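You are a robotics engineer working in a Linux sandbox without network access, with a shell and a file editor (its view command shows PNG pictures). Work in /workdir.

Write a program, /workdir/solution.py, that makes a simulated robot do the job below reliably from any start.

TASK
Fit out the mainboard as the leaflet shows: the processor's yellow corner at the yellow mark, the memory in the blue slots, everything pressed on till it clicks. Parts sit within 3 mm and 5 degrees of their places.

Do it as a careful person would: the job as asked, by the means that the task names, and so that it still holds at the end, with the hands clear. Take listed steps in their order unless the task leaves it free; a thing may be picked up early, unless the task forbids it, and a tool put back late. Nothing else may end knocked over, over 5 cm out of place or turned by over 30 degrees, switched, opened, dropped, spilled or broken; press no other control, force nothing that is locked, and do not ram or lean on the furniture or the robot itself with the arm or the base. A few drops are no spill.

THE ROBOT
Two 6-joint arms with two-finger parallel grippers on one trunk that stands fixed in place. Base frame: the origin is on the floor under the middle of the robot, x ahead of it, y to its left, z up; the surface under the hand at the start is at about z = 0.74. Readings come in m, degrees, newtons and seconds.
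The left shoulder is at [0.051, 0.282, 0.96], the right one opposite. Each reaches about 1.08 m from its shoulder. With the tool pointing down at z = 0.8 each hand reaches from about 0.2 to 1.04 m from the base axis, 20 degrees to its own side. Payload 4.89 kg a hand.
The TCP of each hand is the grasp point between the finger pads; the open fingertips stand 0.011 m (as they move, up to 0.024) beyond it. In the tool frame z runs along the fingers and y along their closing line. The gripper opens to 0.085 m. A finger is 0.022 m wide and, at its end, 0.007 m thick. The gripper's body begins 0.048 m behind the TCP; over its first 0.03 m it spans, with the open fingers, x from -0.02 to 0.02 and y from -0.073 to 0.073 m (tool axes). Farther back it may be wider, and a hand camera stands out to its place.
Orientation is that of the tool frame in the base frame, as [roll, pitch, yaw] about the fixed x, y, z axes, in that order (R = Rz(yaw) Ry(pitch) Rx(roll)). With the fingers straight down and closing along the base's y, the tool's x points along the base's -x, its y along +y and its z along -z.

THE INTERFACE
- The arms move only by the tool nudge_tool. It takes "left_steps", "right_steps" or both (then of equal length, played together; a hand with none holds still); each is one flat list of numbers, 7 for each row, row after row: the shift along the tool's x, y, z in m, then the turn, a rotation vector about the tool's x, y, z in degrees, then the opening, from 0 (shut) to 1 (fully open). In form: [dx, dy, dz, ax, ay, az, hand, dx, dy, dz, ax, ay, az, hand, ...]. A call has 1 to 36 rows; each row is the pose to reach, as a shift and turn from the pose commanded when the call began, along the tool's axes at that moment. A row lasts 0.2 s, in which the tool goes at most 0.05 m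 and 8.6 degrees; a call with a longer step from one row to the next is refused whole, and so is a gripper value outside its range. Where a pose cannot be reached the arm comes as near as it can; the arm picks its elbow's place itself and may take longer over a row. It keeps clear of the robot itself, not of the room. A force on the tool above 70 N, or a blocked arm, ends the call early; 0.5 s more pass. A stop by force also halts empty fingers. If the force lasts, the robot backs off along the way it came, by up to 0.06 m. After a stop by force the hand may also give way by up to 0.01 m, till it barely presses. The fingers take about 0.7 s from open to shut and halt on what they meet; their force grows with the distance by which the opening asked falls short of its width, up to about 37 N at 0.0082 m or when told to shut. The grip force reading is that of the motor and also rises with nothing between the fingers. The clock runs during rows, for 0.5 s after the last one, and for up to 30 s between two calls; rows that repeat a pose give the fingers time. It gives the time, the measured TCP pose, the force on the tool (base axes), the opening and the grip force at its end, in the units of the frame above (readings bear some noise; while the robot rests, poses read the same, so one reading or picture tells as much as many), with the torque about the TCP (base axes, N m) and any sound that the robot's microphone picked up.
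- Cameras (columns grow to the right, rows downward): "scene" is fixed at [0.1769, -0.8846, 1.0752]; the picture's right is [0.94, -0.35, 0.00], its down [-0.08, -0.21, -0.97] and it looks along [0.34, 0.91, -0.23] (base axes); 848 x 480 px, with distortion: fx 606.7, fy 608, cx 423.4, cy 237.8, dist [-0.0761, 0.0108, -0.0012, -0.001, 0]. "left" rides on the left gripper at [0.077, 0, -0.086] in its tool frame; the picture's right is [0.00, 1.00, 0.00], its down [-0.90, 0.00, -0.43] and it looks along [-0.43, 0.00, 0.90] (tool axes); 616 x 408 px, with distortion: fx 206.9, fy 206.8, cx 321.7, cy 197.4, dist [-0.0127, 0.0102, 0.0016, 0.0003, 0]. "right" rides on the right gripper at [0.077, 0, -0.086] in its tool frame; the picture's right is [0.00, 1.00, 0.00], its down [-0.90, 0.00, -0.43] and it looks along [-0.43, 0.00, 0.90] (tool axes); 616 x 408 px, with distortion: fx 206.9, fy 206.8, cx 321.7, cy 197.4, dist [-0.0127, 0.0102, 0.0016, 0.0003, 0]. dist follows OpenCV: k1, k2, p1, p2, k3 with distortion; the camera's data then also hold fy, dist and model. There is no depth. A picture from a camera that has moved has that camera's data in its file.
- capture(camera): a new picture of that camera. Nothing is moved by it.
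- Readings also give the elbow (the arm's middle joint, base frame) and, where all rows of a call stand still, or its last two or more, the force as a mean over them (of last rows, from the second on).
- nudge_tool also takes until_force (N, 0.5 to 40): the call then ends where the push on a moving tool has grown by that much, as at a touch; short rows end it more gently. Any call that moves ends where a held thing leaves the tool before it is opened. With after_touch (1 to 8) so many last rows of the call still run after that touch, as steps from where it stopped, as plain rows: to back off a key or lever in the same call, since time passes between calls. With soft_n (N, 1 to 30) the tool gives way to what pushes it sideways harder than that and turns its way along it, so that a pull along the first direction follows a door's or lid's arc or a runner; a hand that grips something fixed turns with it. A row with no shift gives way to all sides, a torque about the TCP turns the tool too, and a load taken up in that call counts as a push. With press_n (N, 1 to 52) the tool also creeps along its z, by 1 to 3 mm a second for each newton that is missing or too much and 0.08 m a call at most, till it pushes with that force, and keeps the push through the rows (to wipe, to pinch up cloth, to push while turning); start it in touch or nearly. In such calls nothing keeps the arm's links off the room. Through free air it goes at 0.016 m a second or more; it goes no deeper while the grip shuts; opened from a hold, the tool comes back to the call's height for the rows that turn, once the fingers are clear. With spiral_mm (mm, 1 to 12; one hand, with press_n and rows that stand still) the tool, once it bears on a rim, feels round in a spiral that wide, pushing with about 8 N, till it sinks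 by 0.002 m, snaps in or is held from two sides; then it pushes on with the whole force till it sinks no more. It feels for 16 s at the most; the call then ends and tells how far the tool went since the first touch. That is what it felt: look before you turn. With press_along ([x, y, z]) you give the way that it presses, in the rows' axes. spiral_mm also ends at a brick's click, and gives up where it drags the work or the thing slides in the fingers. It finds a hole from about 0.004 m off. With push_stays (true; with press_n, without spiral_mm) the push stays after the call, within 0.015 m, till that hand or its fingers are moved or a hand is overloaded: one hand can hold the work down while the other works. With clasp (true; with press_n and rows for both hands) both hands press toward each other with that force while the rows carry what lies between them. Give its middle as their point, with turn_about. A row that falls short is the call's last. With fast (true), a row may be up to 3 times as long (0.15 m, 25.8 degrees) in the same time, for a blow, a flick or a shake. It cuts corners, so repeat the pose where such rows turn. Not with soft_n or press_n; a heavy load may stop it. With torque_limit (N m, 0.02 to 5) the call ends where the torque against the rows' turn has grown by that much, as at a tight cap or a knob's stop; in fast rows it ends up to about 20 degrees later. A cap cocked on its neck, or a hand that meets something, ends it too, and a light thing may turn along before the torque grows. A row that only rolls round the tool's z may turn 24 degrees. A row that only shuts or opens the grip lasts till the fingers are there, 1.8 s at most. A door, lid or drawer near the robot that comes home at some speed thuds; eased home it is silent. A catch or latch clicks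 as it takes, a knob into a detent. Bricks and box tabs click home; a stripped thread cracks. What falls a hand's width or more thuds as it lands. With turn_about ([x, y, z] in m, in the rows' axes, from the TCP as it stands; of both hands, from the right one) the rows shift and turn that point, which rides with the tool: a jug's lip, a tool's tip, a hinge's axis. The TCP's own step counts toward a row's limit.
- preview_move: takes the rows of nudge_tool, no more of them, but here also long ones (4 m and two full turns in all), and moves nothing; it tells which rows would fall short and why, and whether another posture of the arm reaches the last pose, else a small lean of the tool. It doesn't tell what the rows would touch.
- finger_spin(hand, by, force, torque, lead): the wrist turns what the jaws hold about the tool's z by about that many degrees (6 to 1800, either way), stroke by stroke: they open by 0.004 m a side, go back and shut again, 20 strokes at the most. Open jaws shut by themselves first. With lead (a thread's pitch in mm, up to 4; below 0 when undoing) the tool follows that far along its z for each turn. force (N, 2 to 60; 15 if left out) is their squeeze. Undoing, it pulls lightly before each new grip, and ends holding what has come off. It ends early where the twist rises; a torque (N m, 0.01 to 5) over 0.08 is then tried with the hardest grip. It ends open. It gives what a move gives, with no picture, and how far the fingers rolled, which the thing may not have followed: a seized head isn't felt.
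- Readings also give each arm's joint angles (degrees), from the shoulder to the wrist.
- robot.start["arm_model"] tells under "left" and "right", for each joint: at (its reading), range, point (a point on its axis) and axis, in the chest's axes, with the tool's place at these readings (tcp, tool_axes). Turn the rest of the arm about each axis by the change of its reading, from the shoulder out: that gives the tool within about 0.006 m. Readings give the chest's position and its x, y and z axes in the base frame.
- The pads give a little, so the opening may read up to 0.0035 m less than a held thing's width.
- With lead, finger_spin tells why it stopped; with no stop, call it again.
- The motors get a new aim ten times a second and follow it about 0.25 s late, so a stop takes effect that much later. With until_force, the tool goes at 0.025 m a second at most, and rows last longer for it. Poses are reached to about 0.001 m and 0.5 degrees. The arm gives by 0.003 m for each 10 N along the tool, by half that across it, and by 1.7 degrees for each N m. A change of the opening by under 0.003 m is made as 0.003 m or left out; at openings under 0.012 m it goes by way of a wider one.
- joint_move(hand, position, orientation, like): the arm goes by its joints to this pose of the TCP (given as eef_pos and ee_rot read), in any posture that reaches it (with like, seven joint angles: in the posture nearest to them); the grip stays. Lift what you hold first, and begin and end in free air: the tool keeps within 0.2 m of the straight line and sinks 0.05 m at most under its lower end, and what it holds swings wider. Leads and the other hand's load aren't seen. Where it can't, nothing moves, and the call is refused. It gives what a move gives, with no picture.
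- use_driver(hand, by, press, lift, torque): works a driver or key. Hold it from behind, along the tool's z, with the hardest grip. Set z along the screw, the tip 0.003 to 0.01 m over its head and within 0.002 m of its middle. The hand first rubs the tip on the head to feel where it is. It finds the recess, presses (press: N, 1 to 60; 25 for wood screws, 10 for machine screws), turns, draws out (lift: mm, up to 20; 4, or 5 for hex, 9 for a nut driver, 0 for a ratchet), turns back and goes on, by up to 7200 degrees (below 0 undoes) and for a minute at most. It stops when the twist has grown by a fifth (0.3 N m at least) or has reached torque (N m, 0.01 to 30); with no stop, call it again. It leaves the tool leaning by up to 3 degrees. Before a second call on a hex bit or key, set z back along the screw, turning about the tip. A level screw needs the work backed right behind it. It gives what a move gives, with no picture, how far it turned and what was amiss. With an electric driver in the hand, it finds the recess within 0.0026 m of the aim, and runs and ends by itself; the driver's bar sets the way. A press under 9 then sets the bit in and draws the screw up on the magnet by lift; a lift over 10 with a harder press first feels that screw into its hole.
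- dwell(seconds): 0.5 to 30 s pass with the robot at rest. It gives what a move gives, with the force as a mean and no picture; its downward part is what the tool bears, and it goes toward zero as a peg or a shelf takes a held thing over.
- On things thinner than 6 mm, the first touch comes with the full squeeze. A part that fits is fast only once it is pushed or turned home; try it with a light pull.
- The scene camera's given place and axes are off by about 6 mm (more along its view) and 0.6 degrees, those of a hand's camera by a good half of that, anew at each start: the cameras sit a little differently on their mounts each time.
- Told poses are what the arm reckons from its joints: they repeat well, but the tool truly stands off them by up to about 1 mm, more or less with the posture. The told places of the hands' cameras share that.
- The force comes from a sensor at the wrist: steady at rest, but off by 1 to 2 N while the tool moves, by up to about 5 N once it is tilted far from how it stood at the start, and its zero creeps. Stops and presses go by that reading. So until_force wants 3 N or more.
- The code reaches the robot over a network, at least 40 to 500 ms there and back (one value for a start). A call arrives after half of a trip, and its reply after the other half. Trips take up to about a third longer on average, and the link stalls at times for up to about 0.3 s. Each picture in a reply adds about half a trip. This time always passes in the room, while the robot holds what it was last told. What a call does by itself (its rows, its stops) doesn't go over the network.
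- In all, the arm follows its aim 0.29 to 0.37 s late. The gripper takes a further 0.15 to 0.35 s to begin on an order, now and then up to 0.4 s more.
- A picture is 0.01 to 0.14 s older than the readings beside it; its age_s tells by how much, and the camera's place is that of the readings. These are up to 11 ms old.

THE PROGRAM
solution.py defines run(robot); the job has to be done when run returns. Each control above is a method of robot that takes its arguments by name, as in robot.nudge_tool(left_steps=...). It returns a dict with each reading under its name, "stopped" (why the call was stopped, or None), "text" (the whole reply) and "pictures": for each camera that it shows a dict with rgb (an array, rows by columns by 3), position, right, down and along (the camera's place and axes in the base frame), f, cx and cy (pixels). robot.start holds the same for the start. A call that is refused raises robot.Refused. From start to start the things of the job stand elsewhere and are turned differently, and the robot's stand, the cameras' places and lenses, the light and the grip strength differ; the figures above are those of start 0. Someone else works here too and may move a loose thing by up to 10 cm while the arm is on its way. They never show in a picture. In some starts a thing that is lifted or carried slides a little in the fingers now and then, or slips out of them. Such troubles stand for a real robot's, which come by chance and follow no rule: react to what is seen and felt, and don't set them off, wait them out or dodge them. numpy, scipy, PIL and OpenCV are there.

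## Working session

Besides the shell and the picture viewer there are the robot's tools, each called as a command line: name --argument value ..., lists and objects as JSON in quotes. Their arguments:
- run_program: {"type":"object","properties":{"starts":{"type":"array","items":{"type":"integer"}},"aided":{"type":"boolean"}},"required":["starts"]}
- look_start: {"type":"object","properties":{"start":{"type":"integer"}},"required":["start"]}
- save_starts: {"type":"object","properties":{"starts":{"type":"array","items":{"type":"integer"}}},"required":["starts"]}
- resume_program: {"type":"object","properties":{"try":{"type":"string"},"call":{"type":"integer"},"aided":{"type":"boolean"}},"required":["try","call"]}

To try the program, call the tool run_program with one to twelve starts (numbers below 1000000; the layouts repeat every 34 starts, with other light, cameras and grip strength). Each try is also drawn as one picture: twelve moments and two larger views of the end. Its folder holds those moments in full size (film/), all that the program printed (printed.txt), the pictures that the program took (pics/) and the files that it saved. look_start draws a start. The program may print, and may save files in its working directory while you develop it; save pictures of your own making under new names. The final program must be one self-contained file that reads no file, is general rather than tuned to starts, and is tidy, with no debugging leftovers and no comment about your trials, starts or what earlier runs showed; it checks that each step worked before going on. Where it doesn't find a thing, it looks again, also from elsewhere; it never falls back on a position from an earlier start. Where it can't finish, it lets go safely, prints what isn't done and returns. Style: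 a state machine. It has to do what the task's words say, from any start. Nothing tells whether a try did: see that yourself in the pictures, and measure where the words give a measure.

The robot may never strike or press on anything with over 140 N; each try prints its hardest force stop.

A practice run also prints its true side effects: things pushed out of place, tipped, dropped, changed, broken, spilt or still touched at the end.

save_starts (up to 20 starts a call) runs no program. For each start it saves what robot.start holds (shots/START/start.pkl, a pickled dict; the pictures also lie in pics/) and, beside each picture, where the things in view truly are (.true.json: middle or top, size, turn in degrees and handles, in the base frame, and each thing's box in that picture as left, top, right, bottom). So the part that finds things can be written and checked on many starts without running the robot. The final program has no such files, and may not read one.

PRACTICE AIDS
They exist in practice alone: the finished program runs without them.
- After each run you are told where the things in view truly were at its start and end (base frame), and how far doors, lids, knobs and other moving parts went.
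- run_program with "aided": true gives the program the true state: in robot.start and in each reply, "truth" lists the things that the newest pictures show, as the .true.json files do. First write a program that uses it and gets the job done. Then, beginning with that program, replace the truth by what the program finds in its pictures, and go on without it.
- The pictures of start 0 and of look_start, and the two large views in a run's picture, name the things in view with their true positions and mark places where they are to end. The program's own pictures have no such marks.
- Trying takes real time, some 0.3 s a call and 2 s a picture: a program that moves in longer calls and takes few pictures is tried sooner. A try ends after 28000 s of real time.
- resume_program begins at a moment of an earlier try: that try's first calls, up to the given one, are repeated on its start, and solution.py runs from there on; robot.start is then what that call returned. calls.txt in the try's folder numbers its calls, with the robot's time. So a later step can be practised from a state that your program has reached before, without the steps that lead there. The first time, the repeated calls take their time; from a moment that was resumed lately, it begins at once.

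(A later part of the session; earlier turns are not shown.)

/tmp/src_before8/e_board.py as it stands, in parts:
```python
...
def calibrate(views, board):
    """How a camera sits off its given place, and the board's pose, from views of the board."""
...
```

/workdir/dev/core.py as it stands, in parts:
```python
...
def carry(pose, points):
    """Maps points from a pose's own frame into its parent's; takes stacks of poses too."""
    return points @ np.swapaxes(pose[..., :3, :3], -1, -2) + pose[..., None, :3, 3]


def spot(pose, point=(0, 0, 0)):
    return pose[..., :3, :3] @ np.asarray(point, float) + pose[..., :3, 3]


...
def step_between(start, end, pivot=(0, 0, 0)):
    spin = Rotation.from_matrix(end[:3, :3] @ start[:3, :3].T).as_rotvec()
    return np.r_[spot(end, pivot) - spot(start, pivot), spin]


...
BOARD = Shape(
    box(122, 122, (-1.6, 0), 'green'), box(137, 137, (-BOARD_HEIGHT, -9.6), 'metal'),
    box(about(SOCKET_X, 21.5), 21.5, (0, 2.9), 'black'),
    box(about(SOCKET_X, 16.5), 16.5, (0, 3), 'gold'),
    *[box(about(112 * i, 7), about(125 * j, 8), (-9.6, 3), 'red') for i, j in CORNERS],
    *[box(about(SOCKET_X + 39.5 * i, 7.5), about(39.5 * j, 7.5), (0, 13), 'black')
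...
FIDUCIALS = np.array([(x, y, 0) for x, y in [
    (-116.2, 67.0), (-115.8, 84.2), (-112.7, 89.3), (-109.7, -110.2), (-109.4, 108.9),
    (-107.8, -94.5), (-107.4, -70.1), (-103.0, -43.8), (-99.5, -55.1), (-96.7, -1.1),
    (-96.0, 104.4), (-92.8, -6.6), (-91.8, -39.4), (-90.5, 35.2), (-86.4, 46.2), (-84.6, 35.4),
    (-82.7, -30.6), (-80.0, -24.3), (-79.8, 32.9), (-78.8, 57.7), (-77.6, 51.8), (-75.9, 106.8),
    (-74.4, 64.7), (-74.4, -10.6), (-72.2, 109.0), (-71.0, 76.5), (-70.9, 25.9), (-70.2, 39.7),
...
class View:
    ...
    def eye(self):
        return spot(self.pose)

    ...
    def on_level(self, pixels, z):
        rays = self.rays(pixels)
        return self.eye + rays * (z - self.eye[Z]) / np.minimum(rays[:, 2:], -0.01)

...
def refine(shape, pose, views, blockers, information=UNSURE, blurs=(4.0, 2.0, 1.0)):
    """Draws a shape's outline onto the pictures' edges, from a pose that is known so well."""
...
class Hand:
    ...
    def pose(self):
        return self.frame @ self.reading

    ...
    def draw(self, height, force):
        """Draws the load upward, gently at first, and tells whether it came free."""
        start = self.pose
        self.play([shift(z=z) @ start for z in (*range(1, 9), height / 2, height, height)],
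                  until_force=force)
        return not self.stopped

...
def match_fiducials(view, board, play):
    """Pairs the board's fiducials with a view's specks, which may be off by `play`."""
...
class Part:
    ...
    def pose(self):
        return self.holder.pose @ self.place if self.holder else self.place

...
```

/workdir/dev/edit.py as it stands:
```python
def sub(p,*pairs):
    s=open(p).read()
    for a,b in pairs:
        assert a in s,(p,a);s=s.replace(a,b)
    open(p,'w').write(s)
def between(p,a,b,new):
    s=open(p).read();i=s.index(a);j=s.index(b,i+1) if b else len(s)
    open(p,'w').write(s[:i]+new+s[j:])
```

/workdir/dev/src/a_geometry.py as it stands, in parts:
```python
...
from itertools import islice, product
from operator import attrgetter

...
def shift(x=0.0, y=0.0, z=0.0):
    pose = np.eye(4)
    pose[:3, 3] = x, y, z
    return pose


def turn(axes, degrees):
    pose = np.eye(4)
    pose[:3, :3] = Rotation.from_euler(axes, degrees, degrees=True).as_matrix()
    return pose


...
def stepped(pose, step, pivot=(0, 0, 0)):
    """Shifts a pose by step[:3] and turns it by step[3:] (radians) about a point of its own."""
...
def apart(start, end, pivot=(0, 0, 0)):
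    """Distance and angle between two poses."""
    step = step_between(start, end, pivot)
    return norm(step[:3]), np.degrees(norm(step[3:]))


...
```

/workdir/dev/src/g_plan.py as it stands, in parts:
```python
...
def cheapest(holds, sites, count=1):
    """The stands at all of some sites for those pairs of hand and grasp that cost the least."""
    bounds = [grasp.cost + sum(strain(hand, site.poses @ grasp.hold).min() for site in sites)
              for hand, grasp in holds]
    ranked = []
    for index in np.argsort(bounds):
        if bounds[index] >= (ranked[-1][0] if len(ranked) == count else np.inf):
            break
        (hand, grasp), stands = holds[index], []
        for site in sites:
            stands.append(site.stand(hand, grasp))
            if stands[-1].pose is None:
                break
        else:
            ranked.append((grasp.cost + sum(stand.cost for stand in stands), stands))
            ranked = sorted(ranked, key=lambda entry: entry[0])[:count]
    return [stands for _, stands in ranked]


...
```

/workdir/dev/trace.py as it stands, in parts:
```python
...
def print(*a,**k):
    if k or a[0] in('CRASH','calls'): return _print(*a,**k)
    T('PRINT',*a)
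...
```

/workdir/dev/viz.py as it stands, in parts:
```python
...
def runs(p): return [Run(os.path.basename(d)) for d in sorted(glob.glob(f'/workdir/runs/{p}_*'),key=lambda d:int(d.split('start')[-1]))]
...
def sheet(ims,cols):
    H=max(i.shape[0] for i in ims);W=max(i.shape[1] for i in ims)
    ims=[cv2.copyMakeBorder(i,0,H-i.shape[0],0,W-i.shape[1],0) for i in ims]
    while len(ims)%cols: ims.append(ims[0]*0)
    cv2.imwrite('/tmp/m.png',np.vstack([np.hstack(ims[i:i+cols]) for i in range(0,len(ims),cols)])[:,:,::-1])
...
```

run_program --starts '[85,107,108,111,114,121,127,130]' --aided true

```text
start 85: the program ran to its end; ended at 1489 s after 644 calls; force stops 0; side effects: none; picture: runs/020_start85/film.png
truly, at the start (base frame, m): processor middle [0.467, -0.2, 0.756], turned -102.0 degrees; processor heat sink middle [0.597, -0.192, 0.758], turned 116.0 degrees; coin cell middle [0.437, -0.253, 0.745], turned -104.0 degrees; push pin middle [0.573, -0.325, 0.762], turned -90.0 degrees; push pin middle [0.613, -0.325, 0.762], turned -90.0 degrees; push pin middle [0.653, -0.325, 0.762], turned -90.0 degrees; push pin middle [0.693, -0.325, 0.762], turned -90.0 degrees; cooler fan middle [0.746, -0.165, 0.747], turned -92.0 degrees; memory stick middle [0.673, 0.319, 0.76], turned -90.0 degrees; memory stick middle [0.673, 0.283, 0.76], turned -90.0 degrees; memory stick middle [0.673, 0.247, 0.76], turned -90.0 degrees; memory stick middle [0.673, 0.211, 0.76], turned -90.0 degrees; red video card middle [0.524, 0.273, 0.784], turned -90.0 degrees; blue network card middle [0.466, 0.285, 0.784], turned -90.0 degrees; security module middle [0.468, 0.197, 0.757], turned -90.0 degrees; narrow heat sink middle [0.477, 0.396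, 0.752], turned 57.0 degrees
truly, at the end (base frame, m): processor heat sink middle [0.648, 0.01, 0.786], turned 90.0 degrees; coin cell middle [0.513, -0.012, 0.765], turned -92.0 degrees; push pin middle [0.611, -0.027, 0.779], turned -38.0 degrees; push pin middle [0.61, 0.048, 0.778], turned -118.0 degrees; push pin middle [0.686, -0.027, 0.778], turned -98.0 degrees; push pin middle [0.686, 0.048, 0.779], turned -42.0 degrees; cooler fan middle [0.648, 0.01, 0.806], turned -90.0 degrees; memory stick middle [0.655, 0.101, 0.778], turned -90.0 degrees; memory stick middle [0.655, 0.08, 0.778], turned -90.0 degrees; memory stick middle [0.655, -0.082, 0.778], turned -90.0 degrees; memory stick middle [0.655, -0.061, 0.778], turned -90.0 degrees; red video card middle [0.557, 0.058, 0.803], turned -90.0 degrees; blue network card middle [0.515, 0.092, 0.803], turned -90.0 degrees; security module middle [0.509, 0.028, 0.776], turned -90.0 degrees; narrow heat sink middle [0.717, 0.037, 0.774], turned 90.0 degrees; narrow heat sink middle [0.717, -0.017, 0.774], turned 90.0 degrees
calls 644 time 1488.9

start 107: the program ran to its end; ended at 1010 s after 516 calls; force stops 0; side effects: none; picture: runs/020_start107/film.png
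truly, at the start (base frame, m): processor middle [0.516, -0.306, 0.756], turned -92.0 degrees; processor heat sink middle [0.787, -0.285, 0.758], turned 108.0 degrees; coin cell middle [0.509, -0.359, 0.756], turned -96.0 degrees; push pin middle [0.623, -0.425, 0.762], turned -90.0 degrees; push pin middle [0.663, -0.425, 0.762], turned -90.0 degrees; push pin middle [0.703, -0.425, 0.762], turned -90.0 degrees; push pin middle [0.743, -0.425, 0.762], turned -90.0 degrees; cooler fan middle [0.902, -0.356, 0.747], turned -53.0 degrees; memory stick middle [0.723, 0.219, 0.76], turned -90.0 degrees; memory stick middle [0.723, 0.183, 0.76], turned -90.0 degrees; memory stick middle [0.723, 0.147, 0.76], turned -90.0 degrees; memory stick middle [0.723, 0.111, 0.76], turned -90.0 degrees; red video card middle [0.574, 0.173, 0.784], turned -90.0 degrees; blue network card middle [0.516, 0.185, 0.784], turned -90.0 degrees; security module middle [0.518, 0.097, 0.757], turned -90.0 degrees; narrow heat sink middle [0.835, 0.009, 0.752], turned -61.0 degrees
truly, at the end (base frame, m): processor heat sink middle [0.698, -0.089, 0.786], turned 90.0 degrees; coin cell middle [0.563, -0.112, 0.765], turned -104.0 degrees; push pin middle [0.661, -0.127, 0.778], turned -53.0 degrees; push pin middle [0.661, -0.052, 0.778], turned -117.0 degrees; push pin middle [0.736, -0.127, 0.778], turned -113.0 degrees; push pin middle [0.736, -0.052, 0.778], turned -58.0 degrees; cooler fan middle [0.698, -0.089, 0.806], turned -90.0 degrees; memory stick middle [0.705, 0.001, 0.778], turned -90.0 degrees; memory stick middle [0.705, -0.02, 0.778], turned -90.0 degrees; memory stick middle [0.705, -0.182, 0.778], turned -90.0 degrees; memory stick middle [0.705, -0.161, 0.778],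 turned -90.0 degrees; red video card middle [0.607, -0.042, 0.803], turned -90.0 degrees; blue network card middle [0.565, -0.008, 0.803], turned -90.0 degrees; security module middle [0.559, -0.072, 0.776], turned -90.0 degrees; narrow heat sink middle [0.767, -0.117, 0.774], turned -90.0 degrees; narrow heat sink middle [0.767, -0.063, 0.774], turned 90.0 degrees
calls 516 time 1009.5

start 108: the program ran to its end; ended at 1068 s after 572 calls; force stops 0; side effects: none; picture: runs/020_start108/film.png
truly, at the start (base frame, m): processor middle [0.509, -0.295, 0.756], turned -81.0 degrees; processor heat sink middle [0.656, -0.287, 0.758], turned -97.0 degrees; coin cell middle [0.513, -0.359, 0.756], turned -90.0 degrees; push pin middle [0.623, -0.425, 0.762], turned -90.0 degrees; push pin middle [0.663, -0.425, 0.762], turned -90.0 degrees; push pin middle [0.703, -0.425, 0.762], turned -90.0 degrees; push pin middle [0.743, -0.425, 0.762], turned -90.0 degrees; cooler fan middle [0.784, -0.305, 0.747], turned 163.0 degrees; memory stick middle [0.723, 0.219, 0.76], turned -90.0 degrees; memory stick middle [0.723, 0.183, 0.76], turned -90.0 degrees; memory stick middle [0.723, 0.147, 0.76], turned -90.0 degrees; memory stick middle [0.723, 0.111, 0.76], turned -90.0 degrees; red video card middle [0.574, 0.173, 0.784], turned -90.0 degrees; blue network card middle [0.516, 0.185, 0.784], turned -90.0 degrees; security module middle [0.518, 0.097, 0.757], turned -90.0 degrees; narrow heat sink middle [0.496, -0.026, 0.752], turned 26.0 degrees
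truly, at the end (base frame, m): processor heat sink middle [0.698, -0.09, 0.786], turned -90.0 degrees; coin cell middle [0.563, -0.112, 0.765], turned -90.0 degrees; push pin middle [0.661, -0.127, 0.779], turned -53.0 degrees; push pin middle [0.661, -0.053, 0.779], turned -142.0 degrees; push pin middle [0.736, -0.128, 0.778], turned -142.0 degrees; push pin middle [0.736, -0.052, 0.778], turned -66.0 degrees; cooler fan middle [0.698, -0.09, 0.806], turned -90.0 degrees; memory stick middle [0.705, 0.001, 0.778], turned -90.0 degrees; memory stick middle [0.705, -0.019, 0.778], turned -90.0 degrees; memory stick middle [0.705, -0.181, 0.778], turned -90.0 degrees; memory stick middle [0.705, -0.161, 0.778], turned -90.0 degrees; red video card middle [0.607, -0.042, 0.803], turned -90.0 degrees; blue network card middle [0.565, -0.008, 0.803], turned -90.0 degrees; security module middle [0.559, -0.072, 0.776], turned -90.0 degrees; narrow heat sink middle [0.767, -0.117, 0.774], turned 90.0 degrees; narrow heat sink middle [0.767, -0.063, 0.774], turned 90.0 degrees
calls 572 time 1068.4

start 111: the program ran to its end; ended at 1566 s after 712 calls; force stops 0; side effects: none; picture: runs/020_start111/film.png
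truly, at the start (base frame, m): processor middle [0.508, -0.154, 0.756], turned -86.0 degrees; processor heat sink middle [0.683, -0.182, 0.758], turned -101.0 degrees; coin cell middle [0.513, -0.209, 0.756], turned -90.0 degrees; push pin middle [0.623, -0.275, 0.762], turned -90.0 degrees; push pin middle [0.663, -0.275, 0.762], turned -90.0 degrees; push pin middle [0.703, -0.275, 0.762], turned -90.0 degrees; push pin middle [0.743, -0.275, 0.762], turned -90.0 degrees; cooler fan middle [0.794, -0.154, 0.747], turned 94.0 degrees; memory stick middle [0.723, 0.369, 0.76], turned -90.0 degrees; memory stick middle [0.723, 0.333, 0.76], turned -90.0 degrees; memory stick middle [0.723, 0.297, 0.76], turned -90.0 degrees; memory stick middle [0.723, 0.261, 0.76], turned -90.0 degrees; red video card middle [0.574, 0.323, 0.784], turned -90.0 degrees; blue network card middle [0.516, 0.335, 0.784], turned -90.0 degrees; security module middle [0.518, 0.247, 0.757], turned -90.0 degrees; narrow heat sink middle [0.466, 0.327, 0.752], turned -21.0 degrees
truly, at the end (base frame, m): processor heat sink middle [0.698, 0.06, 0.786], turned -90.0 degrees; coin cell middle [0.563, 0.038, 0.765], turned -71.0 degrees; push pin middle [0.661, 0.023, 0.778], turned -53.0 degrees; push pin middle [0.661, 0.098, 0.778], turned -142.0 degrees; push pin middle [0.736, 0.022, 0.778], turned 34.0 degrees; push pin middle [0.736, 0.098, 0.779], turned -68.0 degrees; cooler fan middle [0.698, 0.06, 0.806], turned -90.0 degrees; memory stick middle [0.705, 0.151, 0.778], turned -90.0 degrees; memory stick middle [0.705, 0.13, 0.778], turned -90.0 degrees; memory stick middle [0.705, -0.031, 0.778], turned -90.0 degrees; memory stick middle [0.705, -0.011, 0.778], turned -90.0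 degrees; red video card middle [0.607, 0.108, 0.803], turned -90.0 degrees; blue network card middle [0.565, 0.142, 0.803], turned -90.0 degrees; security module middle [0.559, 0.078, 0.776], turned -90.0 degrees; narrow heat sink middle [0.767, 0.087, 0.774], turned 90.0 degrees; narrow heat sink middle [0.767, 0.033, 0.774], turned -90.0 degrees
calls 712 time 1565.4

start 114: the program ran to its end; ended at 1194 s after 535 calls; force stops 0; side effects: none; picture: runs/020_start114/film.png
truly, at the start (base frame, m): processor middle [0.511, -0.26, 0.756], turned -84.0 degrees; processor heat sink middle [0.687, -0.251, 0.758], turned 53.0 degrees; coin cell middle [0.513, -0.309, 0.756], turned -90.0 degrees; push pin middle [0.623, -0.375, 0.762], turned -90.0 degrees; push pin middle [0.663, -0.375, 0.762], turned -90.0 degrees; push pin middle [0.703, -0.375, 0.762], turned -90.0 degrees; push pin middle [0.743, -0.375, 0.762], turned -90.0 degrees; cooler fan middle [0.812, -0.253, 0.747], turned -136.0 degrees; memory stick middle [0.723, 0.269, 0.76], turned -90.0 degrees; memory stick middle [0.723, 0.233, 0.76], turned -90.0 degrees; memory stick middle [0.723, 0.197, 0.76], turned -90.0 degrees; memory stick middle [0.723, 0.161, 0.76], turned -90.0 degrees; red video card middle [0.574, 0.223, 0.784], turned -90.0 degrees; blue network card middle [0.516, 0.235, 0.784], turned -90.0 degrees; security module middle [0.518, 0.147, 0.757], turned -90.0 degrees; narrow heat sink middle [0.561, -0.264, 0.752], turned -93.0 degrees
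truly, at the end (base frame, m): processor heat sink middle [0.698, -0.04, 0.786], turned 90.0 degrees; coin cell middle [0.563, -0.062, 0.765], turned -89.0 degrees; push pin middle [0.661, -0.077, 0.779], turned -40.0 degrees; push pin middle [0.661, -0.003, 0.778], turned -114.0 degrees; push pin middle [0.736, -0.077, 0.778], turned -115.0 degrees; push pin middle [0.736, -0.002, 0.779], turned -49.0 degrees; cooler fan middle [0.698, -0.04, 0.806], turned -90.0 degrees; memory stick middle [0.705, 0.051, 0.778], turned -90.0 degrees; memory stick middle [0.705, 0.031, 0.778], turned -90.0 degrees; memory stick middle [0.705, -0.131, 0.778], turned -90.0 degrees; memory stick middle [0.705, -0.111, 0.778], turned -90.0 degrees; red video card middle [0.607, 0.008, 0.803], turned -90.0 degrees; blue network card middle [0.565, 0.042, 0.803], turned -90.0 degrees; security module middle [0.559, -0.022, 0.776], turned -91.0 degrees; narrow heat sink middle [0.767, -0.013, 0.774], turned -90.0 degrees; narrow heat sink middle [0.767, -0.067, 0.774], turned 90.0 degrees
calls 535 time 1193.8

start 121: the program ran to its end; ended at 1066 s after 585 calls; force stops 0; side effects: none; picture: runs/020_start121/film.png
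truly, at the start (base frame, m): processor middle [0.416, -0.263, 0.755], turned -91.0 degrees; processor heat sink middle [0.532, -0.241, 0.758], turned -123.0 degrees; coin cell middle [0.413, -0.309, 0.756], turned -90.0 degrees; push pin middle [0.523, -0.375, 0.762], turned -90.0 degrees; push pin middle [0.563, -0.375, 0.762], turned -90.0 degrees; push pin middle [0.603, -0.375, 0.762], turned -90.0 degrees; push pin middle [0.643, -0.375, 0.762], turned -90.0 degrees; cooler fan middle [0.66, -0.278, 0.747], turned -163.0 degrees; memory stick middle [0.623, 0.269, 0.76], turned -90.0 degrees; memory stick middle [0.623, 0.233, 0.76], turned -90.0 degrees; memory stick middle [0.623, 0.197, 0.76], turned -90.0 degrees; memory stick middle [0.623, 0.161, 0.76], turned -90.0 degrees; red video card middle [0.474, 0.223, 0.784], turned -90.0 degrees; blue network card middle [0.416, 0.235, 0.784], turned -90.0 degrees; security module middle [0.418, 0.147, 0.757], turned -90.0 degrees; narrow heat sink middle [0.577, 0.113, 0.752], turned 178.0 degrees
truly, at the end (base frame, m): processor heat sink middle [0.598, -0.04, 0.786], turned -90.0 degrees; coin cell middle [0.463, -0.062, 0.765], turned -91.0 degrees; push pin middle [0.561, -0.077, 0.779], turned -50.0 degrees; push pin middle [0.561, -0.002, 0.778], turned -121.0 degrees; push pin middle [0.636, -0.077, 0.778], turned -123.0 degrees; push pin middle [0.636, -0.002, 0.779], turned -60.0 degrees; cooler fan middle [0.598, -0.04, 0.806], turned -90.0 degrees; memory stick middle [0.605, 0.051, 0.778], turned -90.0 degrees; memory stick middle [0.605, 0.031, 0.778], turned -90.0 degrees; memory stick middle [0.605, -0.131, 0.778], turned -90.0 degrees; memory stick middle [0.605, -0.111, 0.778],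 turned -90.0 degrees; red video card middle [0.507, 0.008, 0.803], turned -90.0 degrees; blue network card middle [0.465, 0.042, 0.803], turned -90.0 degrees; security module middle [0.459, -0.022, 0.776], turned -89.0 degrees; narrow heat sink middle [0.667, -0.067, 0.774], turned -90.0 degrees; narrow heat sink middle [0.667, -0.013, 0.774], turned -90.0 degrees
calls 585 time 1065.8

start 127: the program ran to its end; ended at 1497 s after 791 calls; force stops 0; side effects: none; picture: runs/020_start127/film.png
truly, at the start (base frame, m): processor middle [0.46, -0.307, 0.756], turned -93.0 degrees; processor heat sink middle [0.581, -0.303, 0.758], turned -125.0 degrees; coin cell middle [0.463, -0.359, 0.756], turned -90.0 degrees; push pin middle [0.573, -0.425, 0.762], turned -90.0 degrees; push pin middle [0.613, -0.425, 0.762], turned -90.0 degrees; push pin middle [0.653, -0.425, 0.762], turned -90.0 degrees; push pin middle [0.693, -0.425, 0.762], turned -90.0 degrees; cooler fan middle [0.722, -0.316, 0.747], turned 133.0 degrees; memory stick middle [0.673, 0.219, 0.76], turned -90.0 degrees; memory stick middle [0.673, 0.183, 0.76], turned -90.0 degrees; memory stick middle [0.673, 0.147, 0.76], turned -90.0 degrees; memory stick middle [0.673, 0.111, 0.76], turned -90.0 degrees; red video card middle [0.524, 0.173, 0.784], turned -90.0 degrees; blue network card middle [0.466, 0.185, 0.784], turned -90.0 degrees; narrow heat sink middle [0.422, -0.246, 0.752], turned 93.0 degrees; narrow heat sink middle [0.479, -0.445, 0.752], turned -118.0 degrees
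truly, at the end (base frame, m): processor heat sink middle [0.648, -0.09, 0.786], turned -90.0 degrees; coin cell middle [0.513, -0.112, 0.765], turned -92.0 degrees; push pin middle [0.611, -0.127, 0.779], turned -53.0 degrees; push pin middle [0.611, -0.052, 0.779], turned -135.0 degrees; push pin middle [0.686, -0.127, 0.778], turned -108.0 degrees; push pin middle [0.686, -0.052, 0.778], turned -41.0 degrees; cooler fan middle [0.648, -0.09, 0.806], turned -90.0 degrees; memory stick middle [0.655, 0.001, 0.778], turned -90.0 degrees; memory stick middle [0.655, -0.02, 0.778], turned -90.0 degrees; memory stick middle [0.655, -0.181, 0.778], turned -90.0 degrees; memory stick middle [0.655, -0.162, 0.778], turned -90.0 degrees; red video card middle [0.557, -0.042, 0.803], turned -90.0 degrees; blue network card middle [0.515, -0.008, 0.803], turned -90.0 degrees; security module middle [0.509, -0.072, 0.776], turned -90.0 degrees; narrow heat sink middle [0.717, -0.117, 0.774], turned 90.0 degrees; narrow heat sink middle [0.717, -0.063, 0.774], turned 90.0 degrees
calls 791 time 1496.6

start 130: the program ran to its end; ended at 629 s after 336 calls; force stops 0; side effects: none; picture: runs/020_start130/film.png
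truly, at the start (base frame, m): processor middle [0.462, -0.191, 0.756], turned -92.0 degrees; processor heat sink middle [0.67, -0.189, 0.758], turned -84.0 degrees; coin cell middle [0.463, -0.259, 0.756], turned -90.0 degrees; push pin middle [0.573, -0.325, 0.762], turned -90.0 degrees; push pin middle [0.613, -0.325, 0.762], turned -90.0 degrees; push pin middle [0.653, -0.325, 0.762], turned -90.0 degrees; push pin middle [0.693, -0.325, 0.762], turned -90.0 degrees; cooler fan middle [0.819, -0.27, 0.747], turned 19.0 degrees; memory stick middle [0.673, 0.319, 0.76], turned -90.0 degrees; memory stick middle [0.673, 0.283, 0.76], turned -90.0 degrees; memory stick middle [0.673, 0.247, 0.76], turned -90.0 degrees; memory stick middle [0.673, 0.211, 0.76], turned -90.0 degrees; red video card middle [0.524, 0.273, 0.784], turned -90.0 degrees; blue network card middle [0.466, 0.285, 0.784], turned -90.0 degrees; security module middle [0.468, 0.197, 0.757], turned -90.0 degrees; narrow heat sink middle [0.444, 0.041, 0.752], turned 113.0 degrees
truly, at the end (base frame, m): processor middle [0.462, -0.191, 0.756], turned -92.0 degrees; processor heat sink middle [0.67, -0.189, 0.758], turned -84.0 degrees; coin cell middle [0.463, -0.259, 0.756], turned -90.0 degrees; push pin middle [0.573, -0.325, 0.762], turned -90.0 degrees; push pin middle [0.613, -0.325, 0.762], turned -90.0 degrees; push pin middle [0.653, -0.325, 0.762], turned -90.0 degrees; push pin middle [0.693, -0.325, 0.762], turned -90.0 degrees; cooler fan middle [0.819, -0.27, 0.747], turned 19.0 degrees; memory stick middle [0.673, 0.319, 0.76], turned -90.0 degrees; memory stick middle [0.673, 0.283, 0.76], turned -90.0 degrees; memory stick middle [0.673, 0.247, 0.76], turned -90.0 degrees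; memory stick middle [0.673, 0.211, 0.76], turned -90.0 degrees; red video card middle [0.524, 0.273, 0.784], turned -90.0 degrees; blue network card middle [0.466, 0.285, 0.784], turned -90.0 degrees; security module middle [0.468, 0.197, 0.757], turned -90.0 degrees; narrow heat sink middle [0.444, 0.041, 0.752], turned 113.0 degrees
calls 336 time 629.2
```

```bash
cd /workdir/dev; pkill -f "seq 1 200"; awk 'NR%12==2' /tmp/mon.txt; python3 st.py 020; cut -c1-150 ../runs/020_start130/trace.txt | head -40
```

```text
09:19:08 15/0
09:25:08 15/0 15/0 136/8 15/0 15/0 203/24 203/22 15/0 204/19 15/0 15/0 200/14 200/14 15/0 194/17 15/0 194/17
09:31:09 15/0 15/0 145/7 15/0 15/0 195/17 270/17 15/0 199/17 15/0 15/0 179/18 195/19 15/0 266/20 15/0 197/18
09:37:09 15/0 15/0 15/0 214/11 260/13 15/0 266/14 15/0 15/0 272/13 201/12 15/0 268/13 15/0 197/12
09:43:09 15/0 15/0 16/0 215/9 264/10 15/0 267/11 15/0 15/0 276/10 209/9 15/0 271/10 15/0
09:49:09 15/0 16/0 265/8 15/0 270/9 15/0 269/8
020_start85 644 pin152:lpi(slip)lFpMi21 nar352:lpi(stands)Mi21 coi521:lFpMiu22
020_start107 516 
020_start108 572 pin143:lpi(slip)lpi21 mem407:lpi(stands)Mi21 vid527:lpi(stands)Mi14
020_start111 712 sink94:lpi(slip)lpi(slip)lFpMiu pin242:lpi(slip)lFpMHMi21
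020_start114 535 
020_start121 585 cpu61:lFpMiu
020_start127 791 cpu62:lpiu(beside)lu sink109:lFpiu pin203:lpi(slip)lFpMHMi21 nar435:lpi(stands)Mi21 sec579:lpi(stands)Mi14 net644:lpi(stands)Mi14 vid680:lp(slip)lFpMHMi14
020_start130 336 (Setback('the mainboard is not seen well enough')  ['[-193) (Setback('the mainboard is not seen well enough')  ['[-193) (Setback('the mainboard is not seen well enough')  ['[-191) (Setback('the mainboard is not seen well enough')  ['[-191) (Setback('the mainboard is not seen well enough')  ['[-194) (Setback('the mainboard is not seen well enough')  ['[-193) (Setback('the mainboard is not seen well enough')  ['[-193) (Setback('the mainboard is not seen well enough')  ['[-192) (Setback('the mainboard is not seen well enough')  ['[-192)
   0      0 == find_board 
   6      7    search [614.9 10.5 756.5 y0.1 t0.3] q0.37
   6      7    end cpu 5.6  
   6      7 == calibrate 
  20     35    calibrate mount [-1.5 -0.3  1.2  0.1 -0.3 -0.2] board [613.3   9.6 760.8]
  35     62 !! Setback('the mainboard is not seen well enough')  ['[-193.2 469.5 240.1 y0.1 t0.1]', '[31.0 10.1 85.8 y-0.3 t30.0]']
  35     62    end cpu 0.9  
  35     62 PRINT survey, CALIBRATE: the mainboard is not seen well enough
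  35     62 == recover 
  36     64    grip r 85.3 -> 85.3 F[ 0.8 -0.3  0. ]
  37     67    feel r 45 20N -> False [29.8 -12.4 124.4 y-0.3 t30.0] F[ 1.3 -0.4  0.2] w85.3 clicks 0
  37     67    end cpu 0.0  
  37     67 == find_board 
  43     76    search [0.6 -0.8 -1.6 y-0.1 t0.5] q0.34
  43     76    end cpu 4.7  
  43     76 == calibrate 
  57    104    calibrate mount [ 0.2 -0.  -0.4 -0.  -0.1  0.2] board [613.2   9.5 760.9]
  72    132 !! Setback('the mainboard is not seen well enough')  ['[-193.0 470.6 239.1 y-0.0 t0.1]', '[29.9 10.1 85.3 y-0.1 t30.2]']
  72    132    end cpu 0.9  
  72    132 PRINT survey, CALIBRATE: the mainboard is not seen well enough
  72    132 == recover 
  73    133    grip r 85.3 -> 85.3 F[ 0.8 -0.5  0.9]
  74    136    feel r 45 20N -> False [29.7 -12.7 123.4 y-0.1 t30.2] F[ 1.1 -0.4  0.3] w85.3 clicks 0
  74    136    end cpu 0.0  
  74    136 == find_board 
  80    145    search [0.5 -1.3 -1.0 y-0.0 t0.6] q0.36
  80    145    end cpu 4.9  
  80    145 == calibrate 
  94    173    calibrate mount [-0.3  0.2  0.  -0.   0.1 -0.1] board [613.3   9.6 761.1]
 109    201 !! Setback('the mainboard is not seen well enough')  ['[-191.4 470.6 238.3 y-0.1 t0.3]', '[30.0 9.8 85.0 y-0.1 t29.8]']
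 109    201    end cpu 1.0  
 109    201 PRINT survey, CALIBRATE: the mainboard is not seen well enough
 109    201 == recover 
 110    202    grip r 85.3 -> 85.3 F[ 1.1 -0.5  0.6]
 111    205    feel r 45 20N -> False [30.2 -12.8 123.7 y-0.0 t29.8] F[ 1.1 -0.4  0.3] w85.3 clicks 0
 111    205    end cpu 0.0  
 111    205 == find_board 
 117    214    search [0.6 -1.0 -1.7 y-0.0 t0.5] q0.34
 117    214    end cpu 5.4  
 117    214 == calibrate 
```

```bash
cd /workdir/dev; cat src/e_board.py; head -c 700 src/b2_marks.py; ./py <<'EOF'
R=Run('020_start130');V=R.tag('calibrate','right')[:6];L=R.tag('calibrate','left')[:6]
print([len(v.specks) for v in V],[len(v.specks) for v in L],V[0].l['gains'],L[0].l['gains'])
ims=[]
for v in (V[0],V[2],L[2]):
    im=draw(v,[],size=750)
    for u in v.specks: cv2.circle(im,tuple((u*750/616).round().astype(int)),5,(255,0,255))
    ims.append(im)
ims.append(cv2.resize(pic(R.e[V[2].i][0])['rgb'],(750,496)))
sheet(ims,2)
EOF
```

```text
# ------------------------------------------------------------------- the board as a yardstick

def match_fiducials(view, board, play):
    """Pairs the board's fiducials with a view's specks, which may be off by `play`."""
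    pixels = view.specks
    found = carry(inv(board), view.on_level(pixels, spot(board)[Z]))[:, :2]
    offsets = (FIDUCIALS[None, :, :2] - found[:, None]).reshape(-1, 2)
    offsets = offsets[norm(offsets, axis=1) < play]
    if len(offsets) < 8:
        return FIDUCIALS[:0], pixels[:0]
    votes = cKDTree(offsets).query_ball_point(offsets, 1.2, return_length=True)
    mapped, rows = found + offsets[votes.argmax()], np.c_[found, np.ones(len(found))]
    for tolerance in (1.6, 1.3, 1.0, 0.9):
        distance, index = cKDTree(FIDUCIALS[:, :2]).query(mapped)
        close = distance < tolerance
        if close.sum() < 8:
            return FIDUCIALS[:0], pixels[:0]
        mapped = rows @ np.linalg.lstsq(rows[close], FIDUCIALS[index[close], :2], rcond=None)[0]
    return FIDUCIALS[index[close]], pixels[close]


def solve(misses, sigmas):
    """The small step, of about the given size, that leaves the least pixel misses."""
    def residuals(scaled):
        miss = misses(scaled * sigmas).ravel() / 0.3
        return np.r_[miss / (1 + (miss / 2) ** 2) ** 0.25, scaled]

    return least_squares(residuals, np.zeros(len(sigmas))).x * sigmas


def calibrate(views, board):
    """How a camera sits off its given place, and the board's pose, from views of the board."""
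    mount = np.eye(4)
    for play in (18, 5):
        pairs = [(view, *match_fiducials(view, board, play)) for view in views]
        pairs = [pair for pair in pairs if len(pair[1]) >= 40]
        if len(pairs) < 3:
            raise Setback('the mainboard is not seen well enough')

        def misses(step):
            change, pose = stepped(np.eye(4), step[:6]), stepped(board, step[6:])
            return np.vstack([view.pixels(carry(inv(view.pose @ change) @ pose, points)) - pixels
                              for view, points, pixels in pairs])

        step = solve(misses, np.array([4, 4, 4, 0.01, 0.01, 0.01, 10, 10, 5, 1e-5, 1e-5, 0.03]))
        change, board = stepped(np.eye(4), step[:6]), levelled(stepped(board, step[6:]))
        mount = mount @ change
        for view in views:
            view.pose = view.pose @ change
    return mount, board


def register(view, board):
    """Corrects a view's pose by the fiducials that it shows, and tells the correction."""
    points, pixels = match_fiducials(view, board, 5)

    def misses(step):
        return view.pixels(carry(inv(stepped(view.pose, step)) @ board, points)) - pixels

    given = view.pose
    view.pose = stepped(given, solve(misses, np.array([0.7] * 3 + [0.002] * 3)))
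    return view.pose @ inv(given)


# Small bright components on the mainboard that serve as fiducials.
FIDUCIALS = np.array([(x, y, 0) for x, y in [
    (-116.2, 67.0), (-115.8, 84.2), (-112.7, 89.3), (-109.7, -110.2), (-109.4, 108.9),
    (-107.8, -94.5), (-107.4, -70.1), (-103.0, -43.8), (-99.5, -55.1), (-96.7, -1.1),
    (-96.0, 104.4), (-92.8, -6.6), (-91.8, -39.4), (-90.5, 35.2), (-86.4, 46.2), (-84.6, 35.4),
    (-82.7, -30.6), (-80.0, -24.3), (-79.8, 32.9), (-78.8, 57.7), (-77.6, 51.8), (-75.9, 106.8),
    (-74.4, 64.7), (-74.4, -10.6), (-72.2, 109.0), (-71.0, 76.5), (-70.9, 25.9), (-70.2, 39.7),
    (-69.1, -21.8), (-67.2, 45.9), (-66.0, 79.4), (-64.0, -19.7), (-63.4, 48.4), (-59.9, -30.0),
    (-57.6, -18.1), (-50.6,[128, 125, 166, 143, 169, 142] [149, 142, 184, 122, 158, 129] [0.99 1.04 1.05] [1.05 0.99 0.99]
```

View /tmp/m.png

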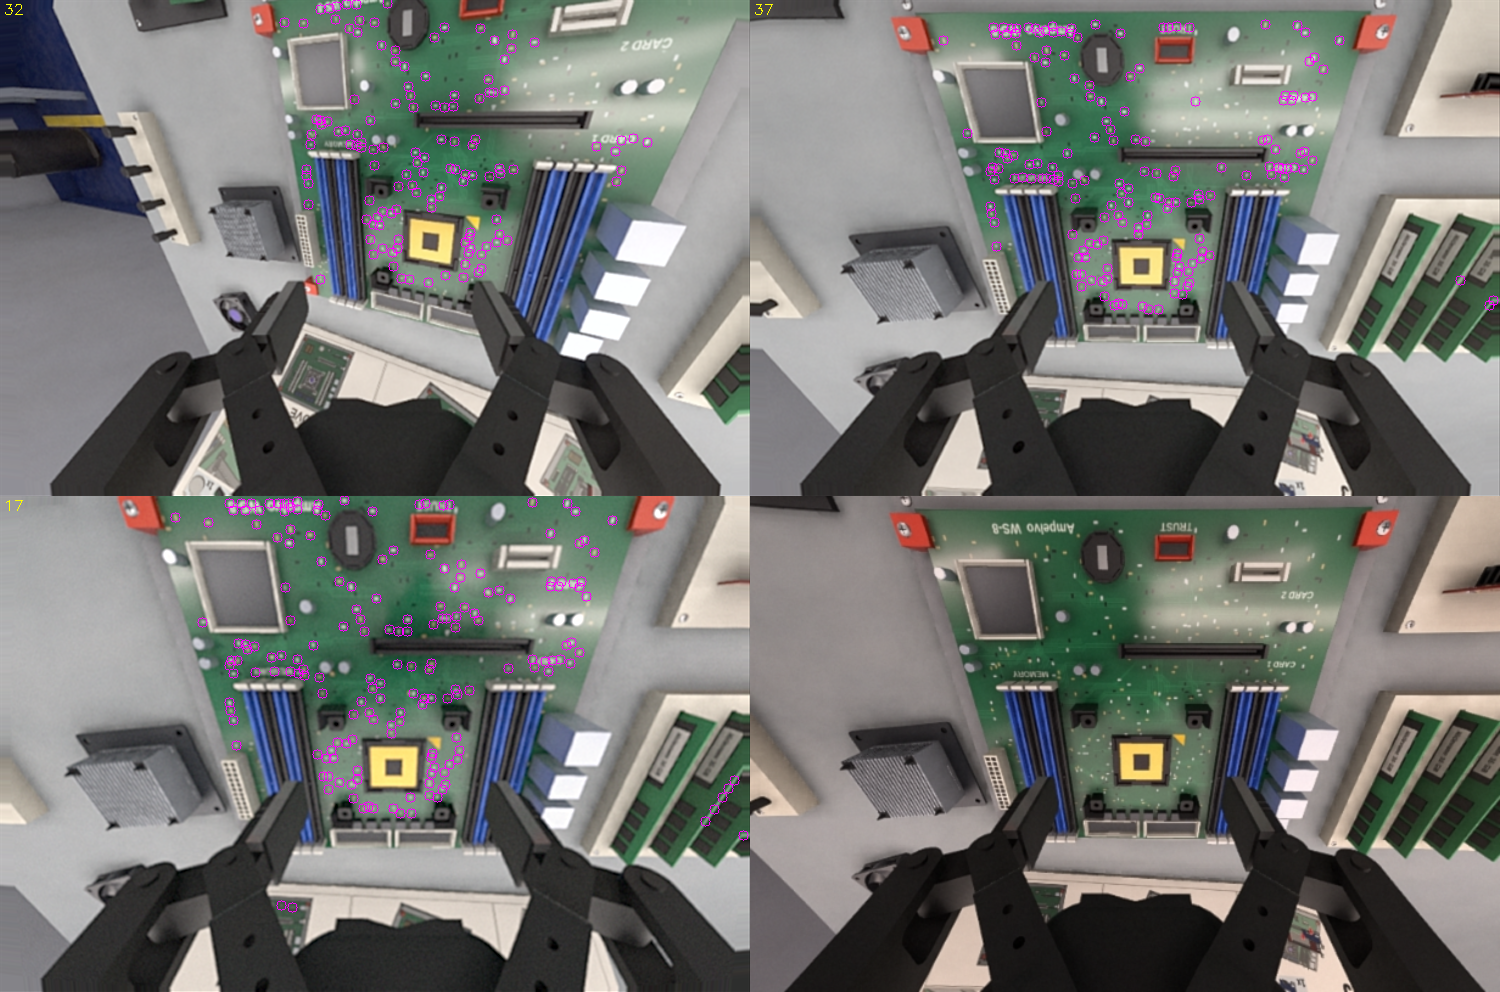

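```bash
cd /workdir/dev; ./py <<'EOF'
R=Run('020_start130');V=R.tag('calibrate','right')[:6];b=V[0].l['board']
print({k:v for k,v in pic(R.e[V[2].i][0]).items() if k!='rgb'})
for v in V:
    found = carry(inv(b), v.on_level(v.specks, spot(b)[Z]))[:, :2]
    offsets = (FIDUCIALS[None, :, :2] - found[:, None]).reshape(-1, 2);offsets = offsets[norm(offsets, axis=1) < 30]
    votes = cKDTree(offsets).query_ball_point(offsets, 1.2, return_length=True)
    f=refine(BOARD,b,[v],[]);f=refine(BOARD,f.pose,[v],[])
    print(len(match_fiducials(v,b,18)[0]),votes.max(),offsets[votes.argmax()],step_between(b,f.pose)*[1,1,1,57,57,57],f.quality)
print(len(FIDUCIALS))
EOF
grep -h "calibrate mount" ../runs/0{17,18,19,20}_*/trace.txt | awk '{$1="";$2="";print}' | cut -d']' -f1 | cut -d'[' -f2 | awk '{for(i=1;i<=6;i++){s[i]+=$i*$i; if($i*$i>m[i])m[i]=$i*$i}n++}END{for(i=1;i<=6;i++)print sqrt(s[i]/n),sqrt(m[i])}'
```

```text
{'position': [0.5468, 0.0095, 0.9268], 'right': [-0.0072, 1.0, -0.0028], 'down': [0.902, 0.0077, 0.4317], 'along': [0.4317, 0.0007, -0.902], 'f': 206.9, 'cx': 321.7, 'cy': 197.4, 'fy': 206.8, 'dist': [-0.0127, 0.0102, 0.0016, 0.0003, 0], 'model': 'radial', 'age_s': 0.018}
71 16 [-2.18  1.7 ] [ 3.4  -3.38 -6.41  0.7   0.36  0.13] 0.2805527503044621
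14 14 [-3.54  4.1 ] [ 0.55 -3.43 -8.1   0.44 -0.53  0.21] 0.3290601676622343
12 13 [2.35 2.6 ] [ 3.24 -0.66 -8.42  0.58  0.38  0.24] 0.2937522746992796
13 14 [-4.36  1.53] [ 2.23  3.05 -8.13 -0.08  0.32  0.2 ] 0.3256223114192699
16 16 [-4.68  2.7 ] [ 5.94 -0.5  -6.64  0.42  0.09  0.44] 0.3318996549183909
70 12 [-1.5  -1.42] [ 3.67  4.08 -6.44 -0.94  0.26  0.37] 0.2288384578636825
94
1.95755 4.6
1.9646 4.9
3.43281 7.8
0.187326 0.4
0.185374 0.4
0.214052 0.4
```

```bash
cd /workdir/dev; python3 - <<'EOF'
from edit import *
between('src/e_board.py',"def match_fiducials","    for tolerance in",'''def aligned(points, play):
    """Some points of the board's plane shifted onto the most fiducials, after how many those are."""
    offsets = (FIDUCIALS[None, :, :2] - points[:, None]).reshape(-1, 2)
    offsets = np.vstack([offsets[norm(offsets, axis=1) < play], (0, 0)])
    votes = cKDTree(offsets).query_ball_point(offsets, 1.2, return_length=True)
    return votes.max(), points + offsets[votes.argmax()]


def match_fiducials(view, board, play, lifts=(0,)):
    """Pairs the board's fiducials with a view's specks, which may be off by `play` and by a lift."""
    pixels = view.specks
    levels = (carry(inv(board), view.on_level(pixels, spot(board)[Z] + lift)) for lift in lifts)
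    _, mapped = max((aligned(points[:, :2], play) for points in levels), key=itemgetter(0))
    rows = np.c_[mapped, np.ones(len(mapped))]
''')
sub('src/e_board.py',("""    for play in (18, 5):
        pairs = [(view, *match_fiducials(view, board, play)) for view in views]
        pairs = [pair for pair in pairs if len(pair[1]) >= 40]""","""    for play, lifts in (22, np.linspace(-18, 18, 25)), (5, (0,)):
        pairs = [(view, *match_fiducials(view, board, play, lifts)) for view in views]
        pairs = [pair for pair in pairs if len(pair[1]) >= 32]"""))
EOF
sed -n 1,26p src/a_geometry.py; sed -i 's/from operator import attrgetter/from operator import attrgetter, itemgetter/' src/a_geometry.py; sed -i 's/key=lambda entry: entry\[0\]/key=itemgetter(0)/' src/g_plan.py; ./py <<'EOF'
rng=np.random.default_rng(0)
for R in runs('020')+runs('019')+runs('018'):
  out=R.name
  for side in ('left','right'):
    V=R.tag('calibrate',side)[:6];b=V[0].l['board'];t=time.time()
    n=[len(match_fiducials(v,b,22,np.linspace(-18,18,25))[0]) for v in V]
    m,b2=calibrate(V,b);n2=[len(match_fiducials(v,b2,5)[0]) for v in V];P=[v.pose.copy() for v in V];worst=0
    for k in range(3):
        e=stepped(np.eye(4),rng.choice([-1,1],6)*[6,6,11,.011,.011,.011])
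        for v,p in zip(V,P): v.pose=p@e
        try: m3,b3=calibrate(V,shift(*rng.normal(size=3)*[3,3,3])@b2@turn('z',rng.normal()*.5));worst=max(worst,apart(b3,b2)[0])
        except Setback: worst=99
    out+=' | %s %s %s worst %.1f'%(n,n2,spot(m).round(1),worst)
  print(out,flush=True);R.c.clear()
EOF
```

```text
"""Fits out a mainboard with two arms, part by part in the leaflet's order.

Every part is found by fitting a solid model of it to the hand cameras' pictures.  One hand
picks it up, both cameras measure how it sits in the fingers, and the hand sets it on its
seat and presses it home.  Lengths are in mm, angles in degrees, poses are 4 x 4 matrices.
"""
from collections import namedtuple
from copy import copy
from dataclasses import dataclass
from enum import Enum, auto
from functools import cached_property, lru_cache
from itertools import islice, product
from operator import attrgetter

import cv2
import numpy as np
from numpy.linalg import inv, norm
from scipy.optimize import least_squares
from scipy.spatial import ConvexHull, cKDTree
from scipy.spatial.transform import Rotation

X, Y, Z = range(3)


# ------------------------------------------------------------------------------------ poses

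85 | [82, 83, 84, 72, 73, 75] [82, 83, 84, 72, 73, 75] [-0.5 -1.5  2.8] worst 0.0 | [77, 71, 73, 79, 71, 66] [77, 71, 73, 79, 71, 66] [-0.1  1.9  6.8] worst 0.0
107 | [84, 81, 87, 71, 74, 73] [84, 81, 87, 71, 74, 73] [ 0.3  2.9 -0.8] worst 0.0 | [69, 70, 74, 77, 69, 69] [68, 70, 74, 77, 69, 69] [-1.   2.8  5.9] worst 0.0
108 | [87, 81, 86, 72, 76, 74] [87, 81, 86, 72, 76, 74] [ 0.7  2.  -2.3] worst 0.0 | [75, 71, 78, 81, 74, 72] [75, 72, 77, 81, 74, 72] [ 2.5 -1.3  0. ] worst 0.0
111 | [78, 82, 85, 75, 70, 69] [78, 82, 85, 75, 70, 69] [ 3.2 -1.8  4.1] worst 0.0 | [77, 73, 74, 78, 72, 72] [77, 73, 74, 78, 72, 72] [ 4.2 -3.9  1.9] worst 0.0
114 | [79, 83, 85, 68, 73, 68] [79, 83, 85, 68, 73, 68] [-0.2  1.1 -6.8] worst 0.0 | [77, 70, 72, 81, 75, 77] [77, 70, 72, 81, 74, 77] [ 0.5 -4.7 -0.4] worst 0.0
121 | [81, 83, 87, 77, 72, 70] [81, 83, 87, 77, 72, 70] [ 0.6 -0.7  3.8] worst 0.0 | [75, 71, 80, 81, 70, 71] [75, 71, 80, 81, 70, 71] [-1.3 -3.6  5.7] worst 0.0
127 | [77, 87, 82, 72, 75, 69] [79, 88, 82, 74, 75, 69] [ 3.9 -0.3 -0.1] worst 0.0 | [74, 74, 75, 86, 74, 74] [74, 74, 75, 86, 74, 74] [ 4.6 -0.4 -5. ] worst 0.0
130 | [77, 82, 86, 69, 72, 70] [77, 82, 86, 69, 72, 70] [-1.5 -0.3  1.2] worst 0.0 | [71, 72, 74, 83, 76, 70] [71, 72, 74, 84, 76, 70] [ 2.4 -0.6 -8.6] worst 0.0
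45 | [85, 83, 91, 70, 76, 70] [85, 83, 91, 70, 76, 70] [-1.6 -0.3 -7.8] worst 0.0 | [79, 72, 82, 82, 76, 77] [79, 72, 82, 82, 76, 77] [ 1.2 -0.4 -4.8] worst 0.0
50 | [80, 83, 91, 68, 74, 72] [81, 83, 91, 68, 74, 72] [-2.8  1.7 -1.6] worst 0.0 | [79, 74, 79, 84, 74, 78] [79, 74, 79, 84, 74, 78] [-0.9 -3.6 -4.6] worst 0.0
51 | [79, 83, 81, 72, 76, 71] [79, 83, 81, 72, 76, 71] [ 2.2  0.5 -5.3] worst 0.0 | [72, 73, 73, 79, 69, 61] [72, 73, 73, 79, 69, 61] [ 1.6  1.  -1.4] worst 0.0
52 | [79, 82, 88, 71, 74, 77] [79, 82, 88, 71, 74, 77] [0.8 0.8 3.2] worst 0.0 | [73, 73, 80, 80, 74, 72] [73, 73, 80, 80, 74, 72] [-0.6  0.   1.7] worst 0.0
83 | [80, 82, 86, 68, 76, 71] [80, 82, 86, 68, 76, 71] [1.9 0.8 4.6] worst 0.0 | [76, 72, 78, 80, 74, 72] [76, 72, 78, 80, 74, 72] [-1.1  2.9 -0. ] worst 0.0
89 | [78, 80, 88, 73, 72, 78] [78, 81, 88, 73, 72, 78] [-2.  -0.4 -5.3] worst 0.0 | [74, 74, 73, 84, 75, 73] [74, 74, 73, 84, 76, 73] [-3.5 -2.9 -5.3] worst 0.0
35 | [80, 84, 80, 68, 72, 73] [80, 84, 80, 68, 72, 73] [ 1.7 -2.3 -1.3] worst 0.0 | [75, 67, 73, 79, 67, 66] [75, 67, 73, 79, 67, 66] [-1.9  2.4 -3.2] worst 0.0
49 | [79, 81, 83, 71, 72, 70] [79, 81, 83, 71, 72, 70] [ 0.4 -1.1 -2.7] worst 0.0 | [72, 71, 77, 79, 71, 70] [72, 71, 77, 79, 71, 70] [1.4 1.6 3. ] worst 0.0
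55 | [84, 83, 86, 78, 76, 75] [84, 83, 86, 78, 75, 75] [ 0.6 -0.5 -2.5] worst 0.0 | [81, 76, 79, 80, 74, 72] [81, 76, 79, 80, 74, 72] [-2.1 -0.6  4.7] worst 0.0
60 | [79, 86, 88, 69, 75, 76] [79, 86, 88, 69, 75, 76] [ 4.5 -1.  -5.5] worst 0.0 | [73, 71, 77, 81, 72, 74] [73, 71, 77, 81, 72, 74] [-1.3 -0.2 -2.6] worst 0.0
61 | [79, 83, 88, 71, 76, 75] [80, 83, 88, 71, 76, 75] [2.3 1.1 3.5] worst 0.0 | [78, 74, 79, 81, 72, 70] [78, 74, 79, 81, 72, 70] [ 1.6 -0.9  1.9] worst 0.0
66 | [80, 82, 88, 71, 74, 73] [80, 82, 88, 71, 74, 73] [2.8 4.1 1. ] worst 0.0 | [82, 73, 83, 81, 74, 72] [82, 73, 83, 81, 74, 72] [-1.1  2.  -4.4] worst 0.0
```

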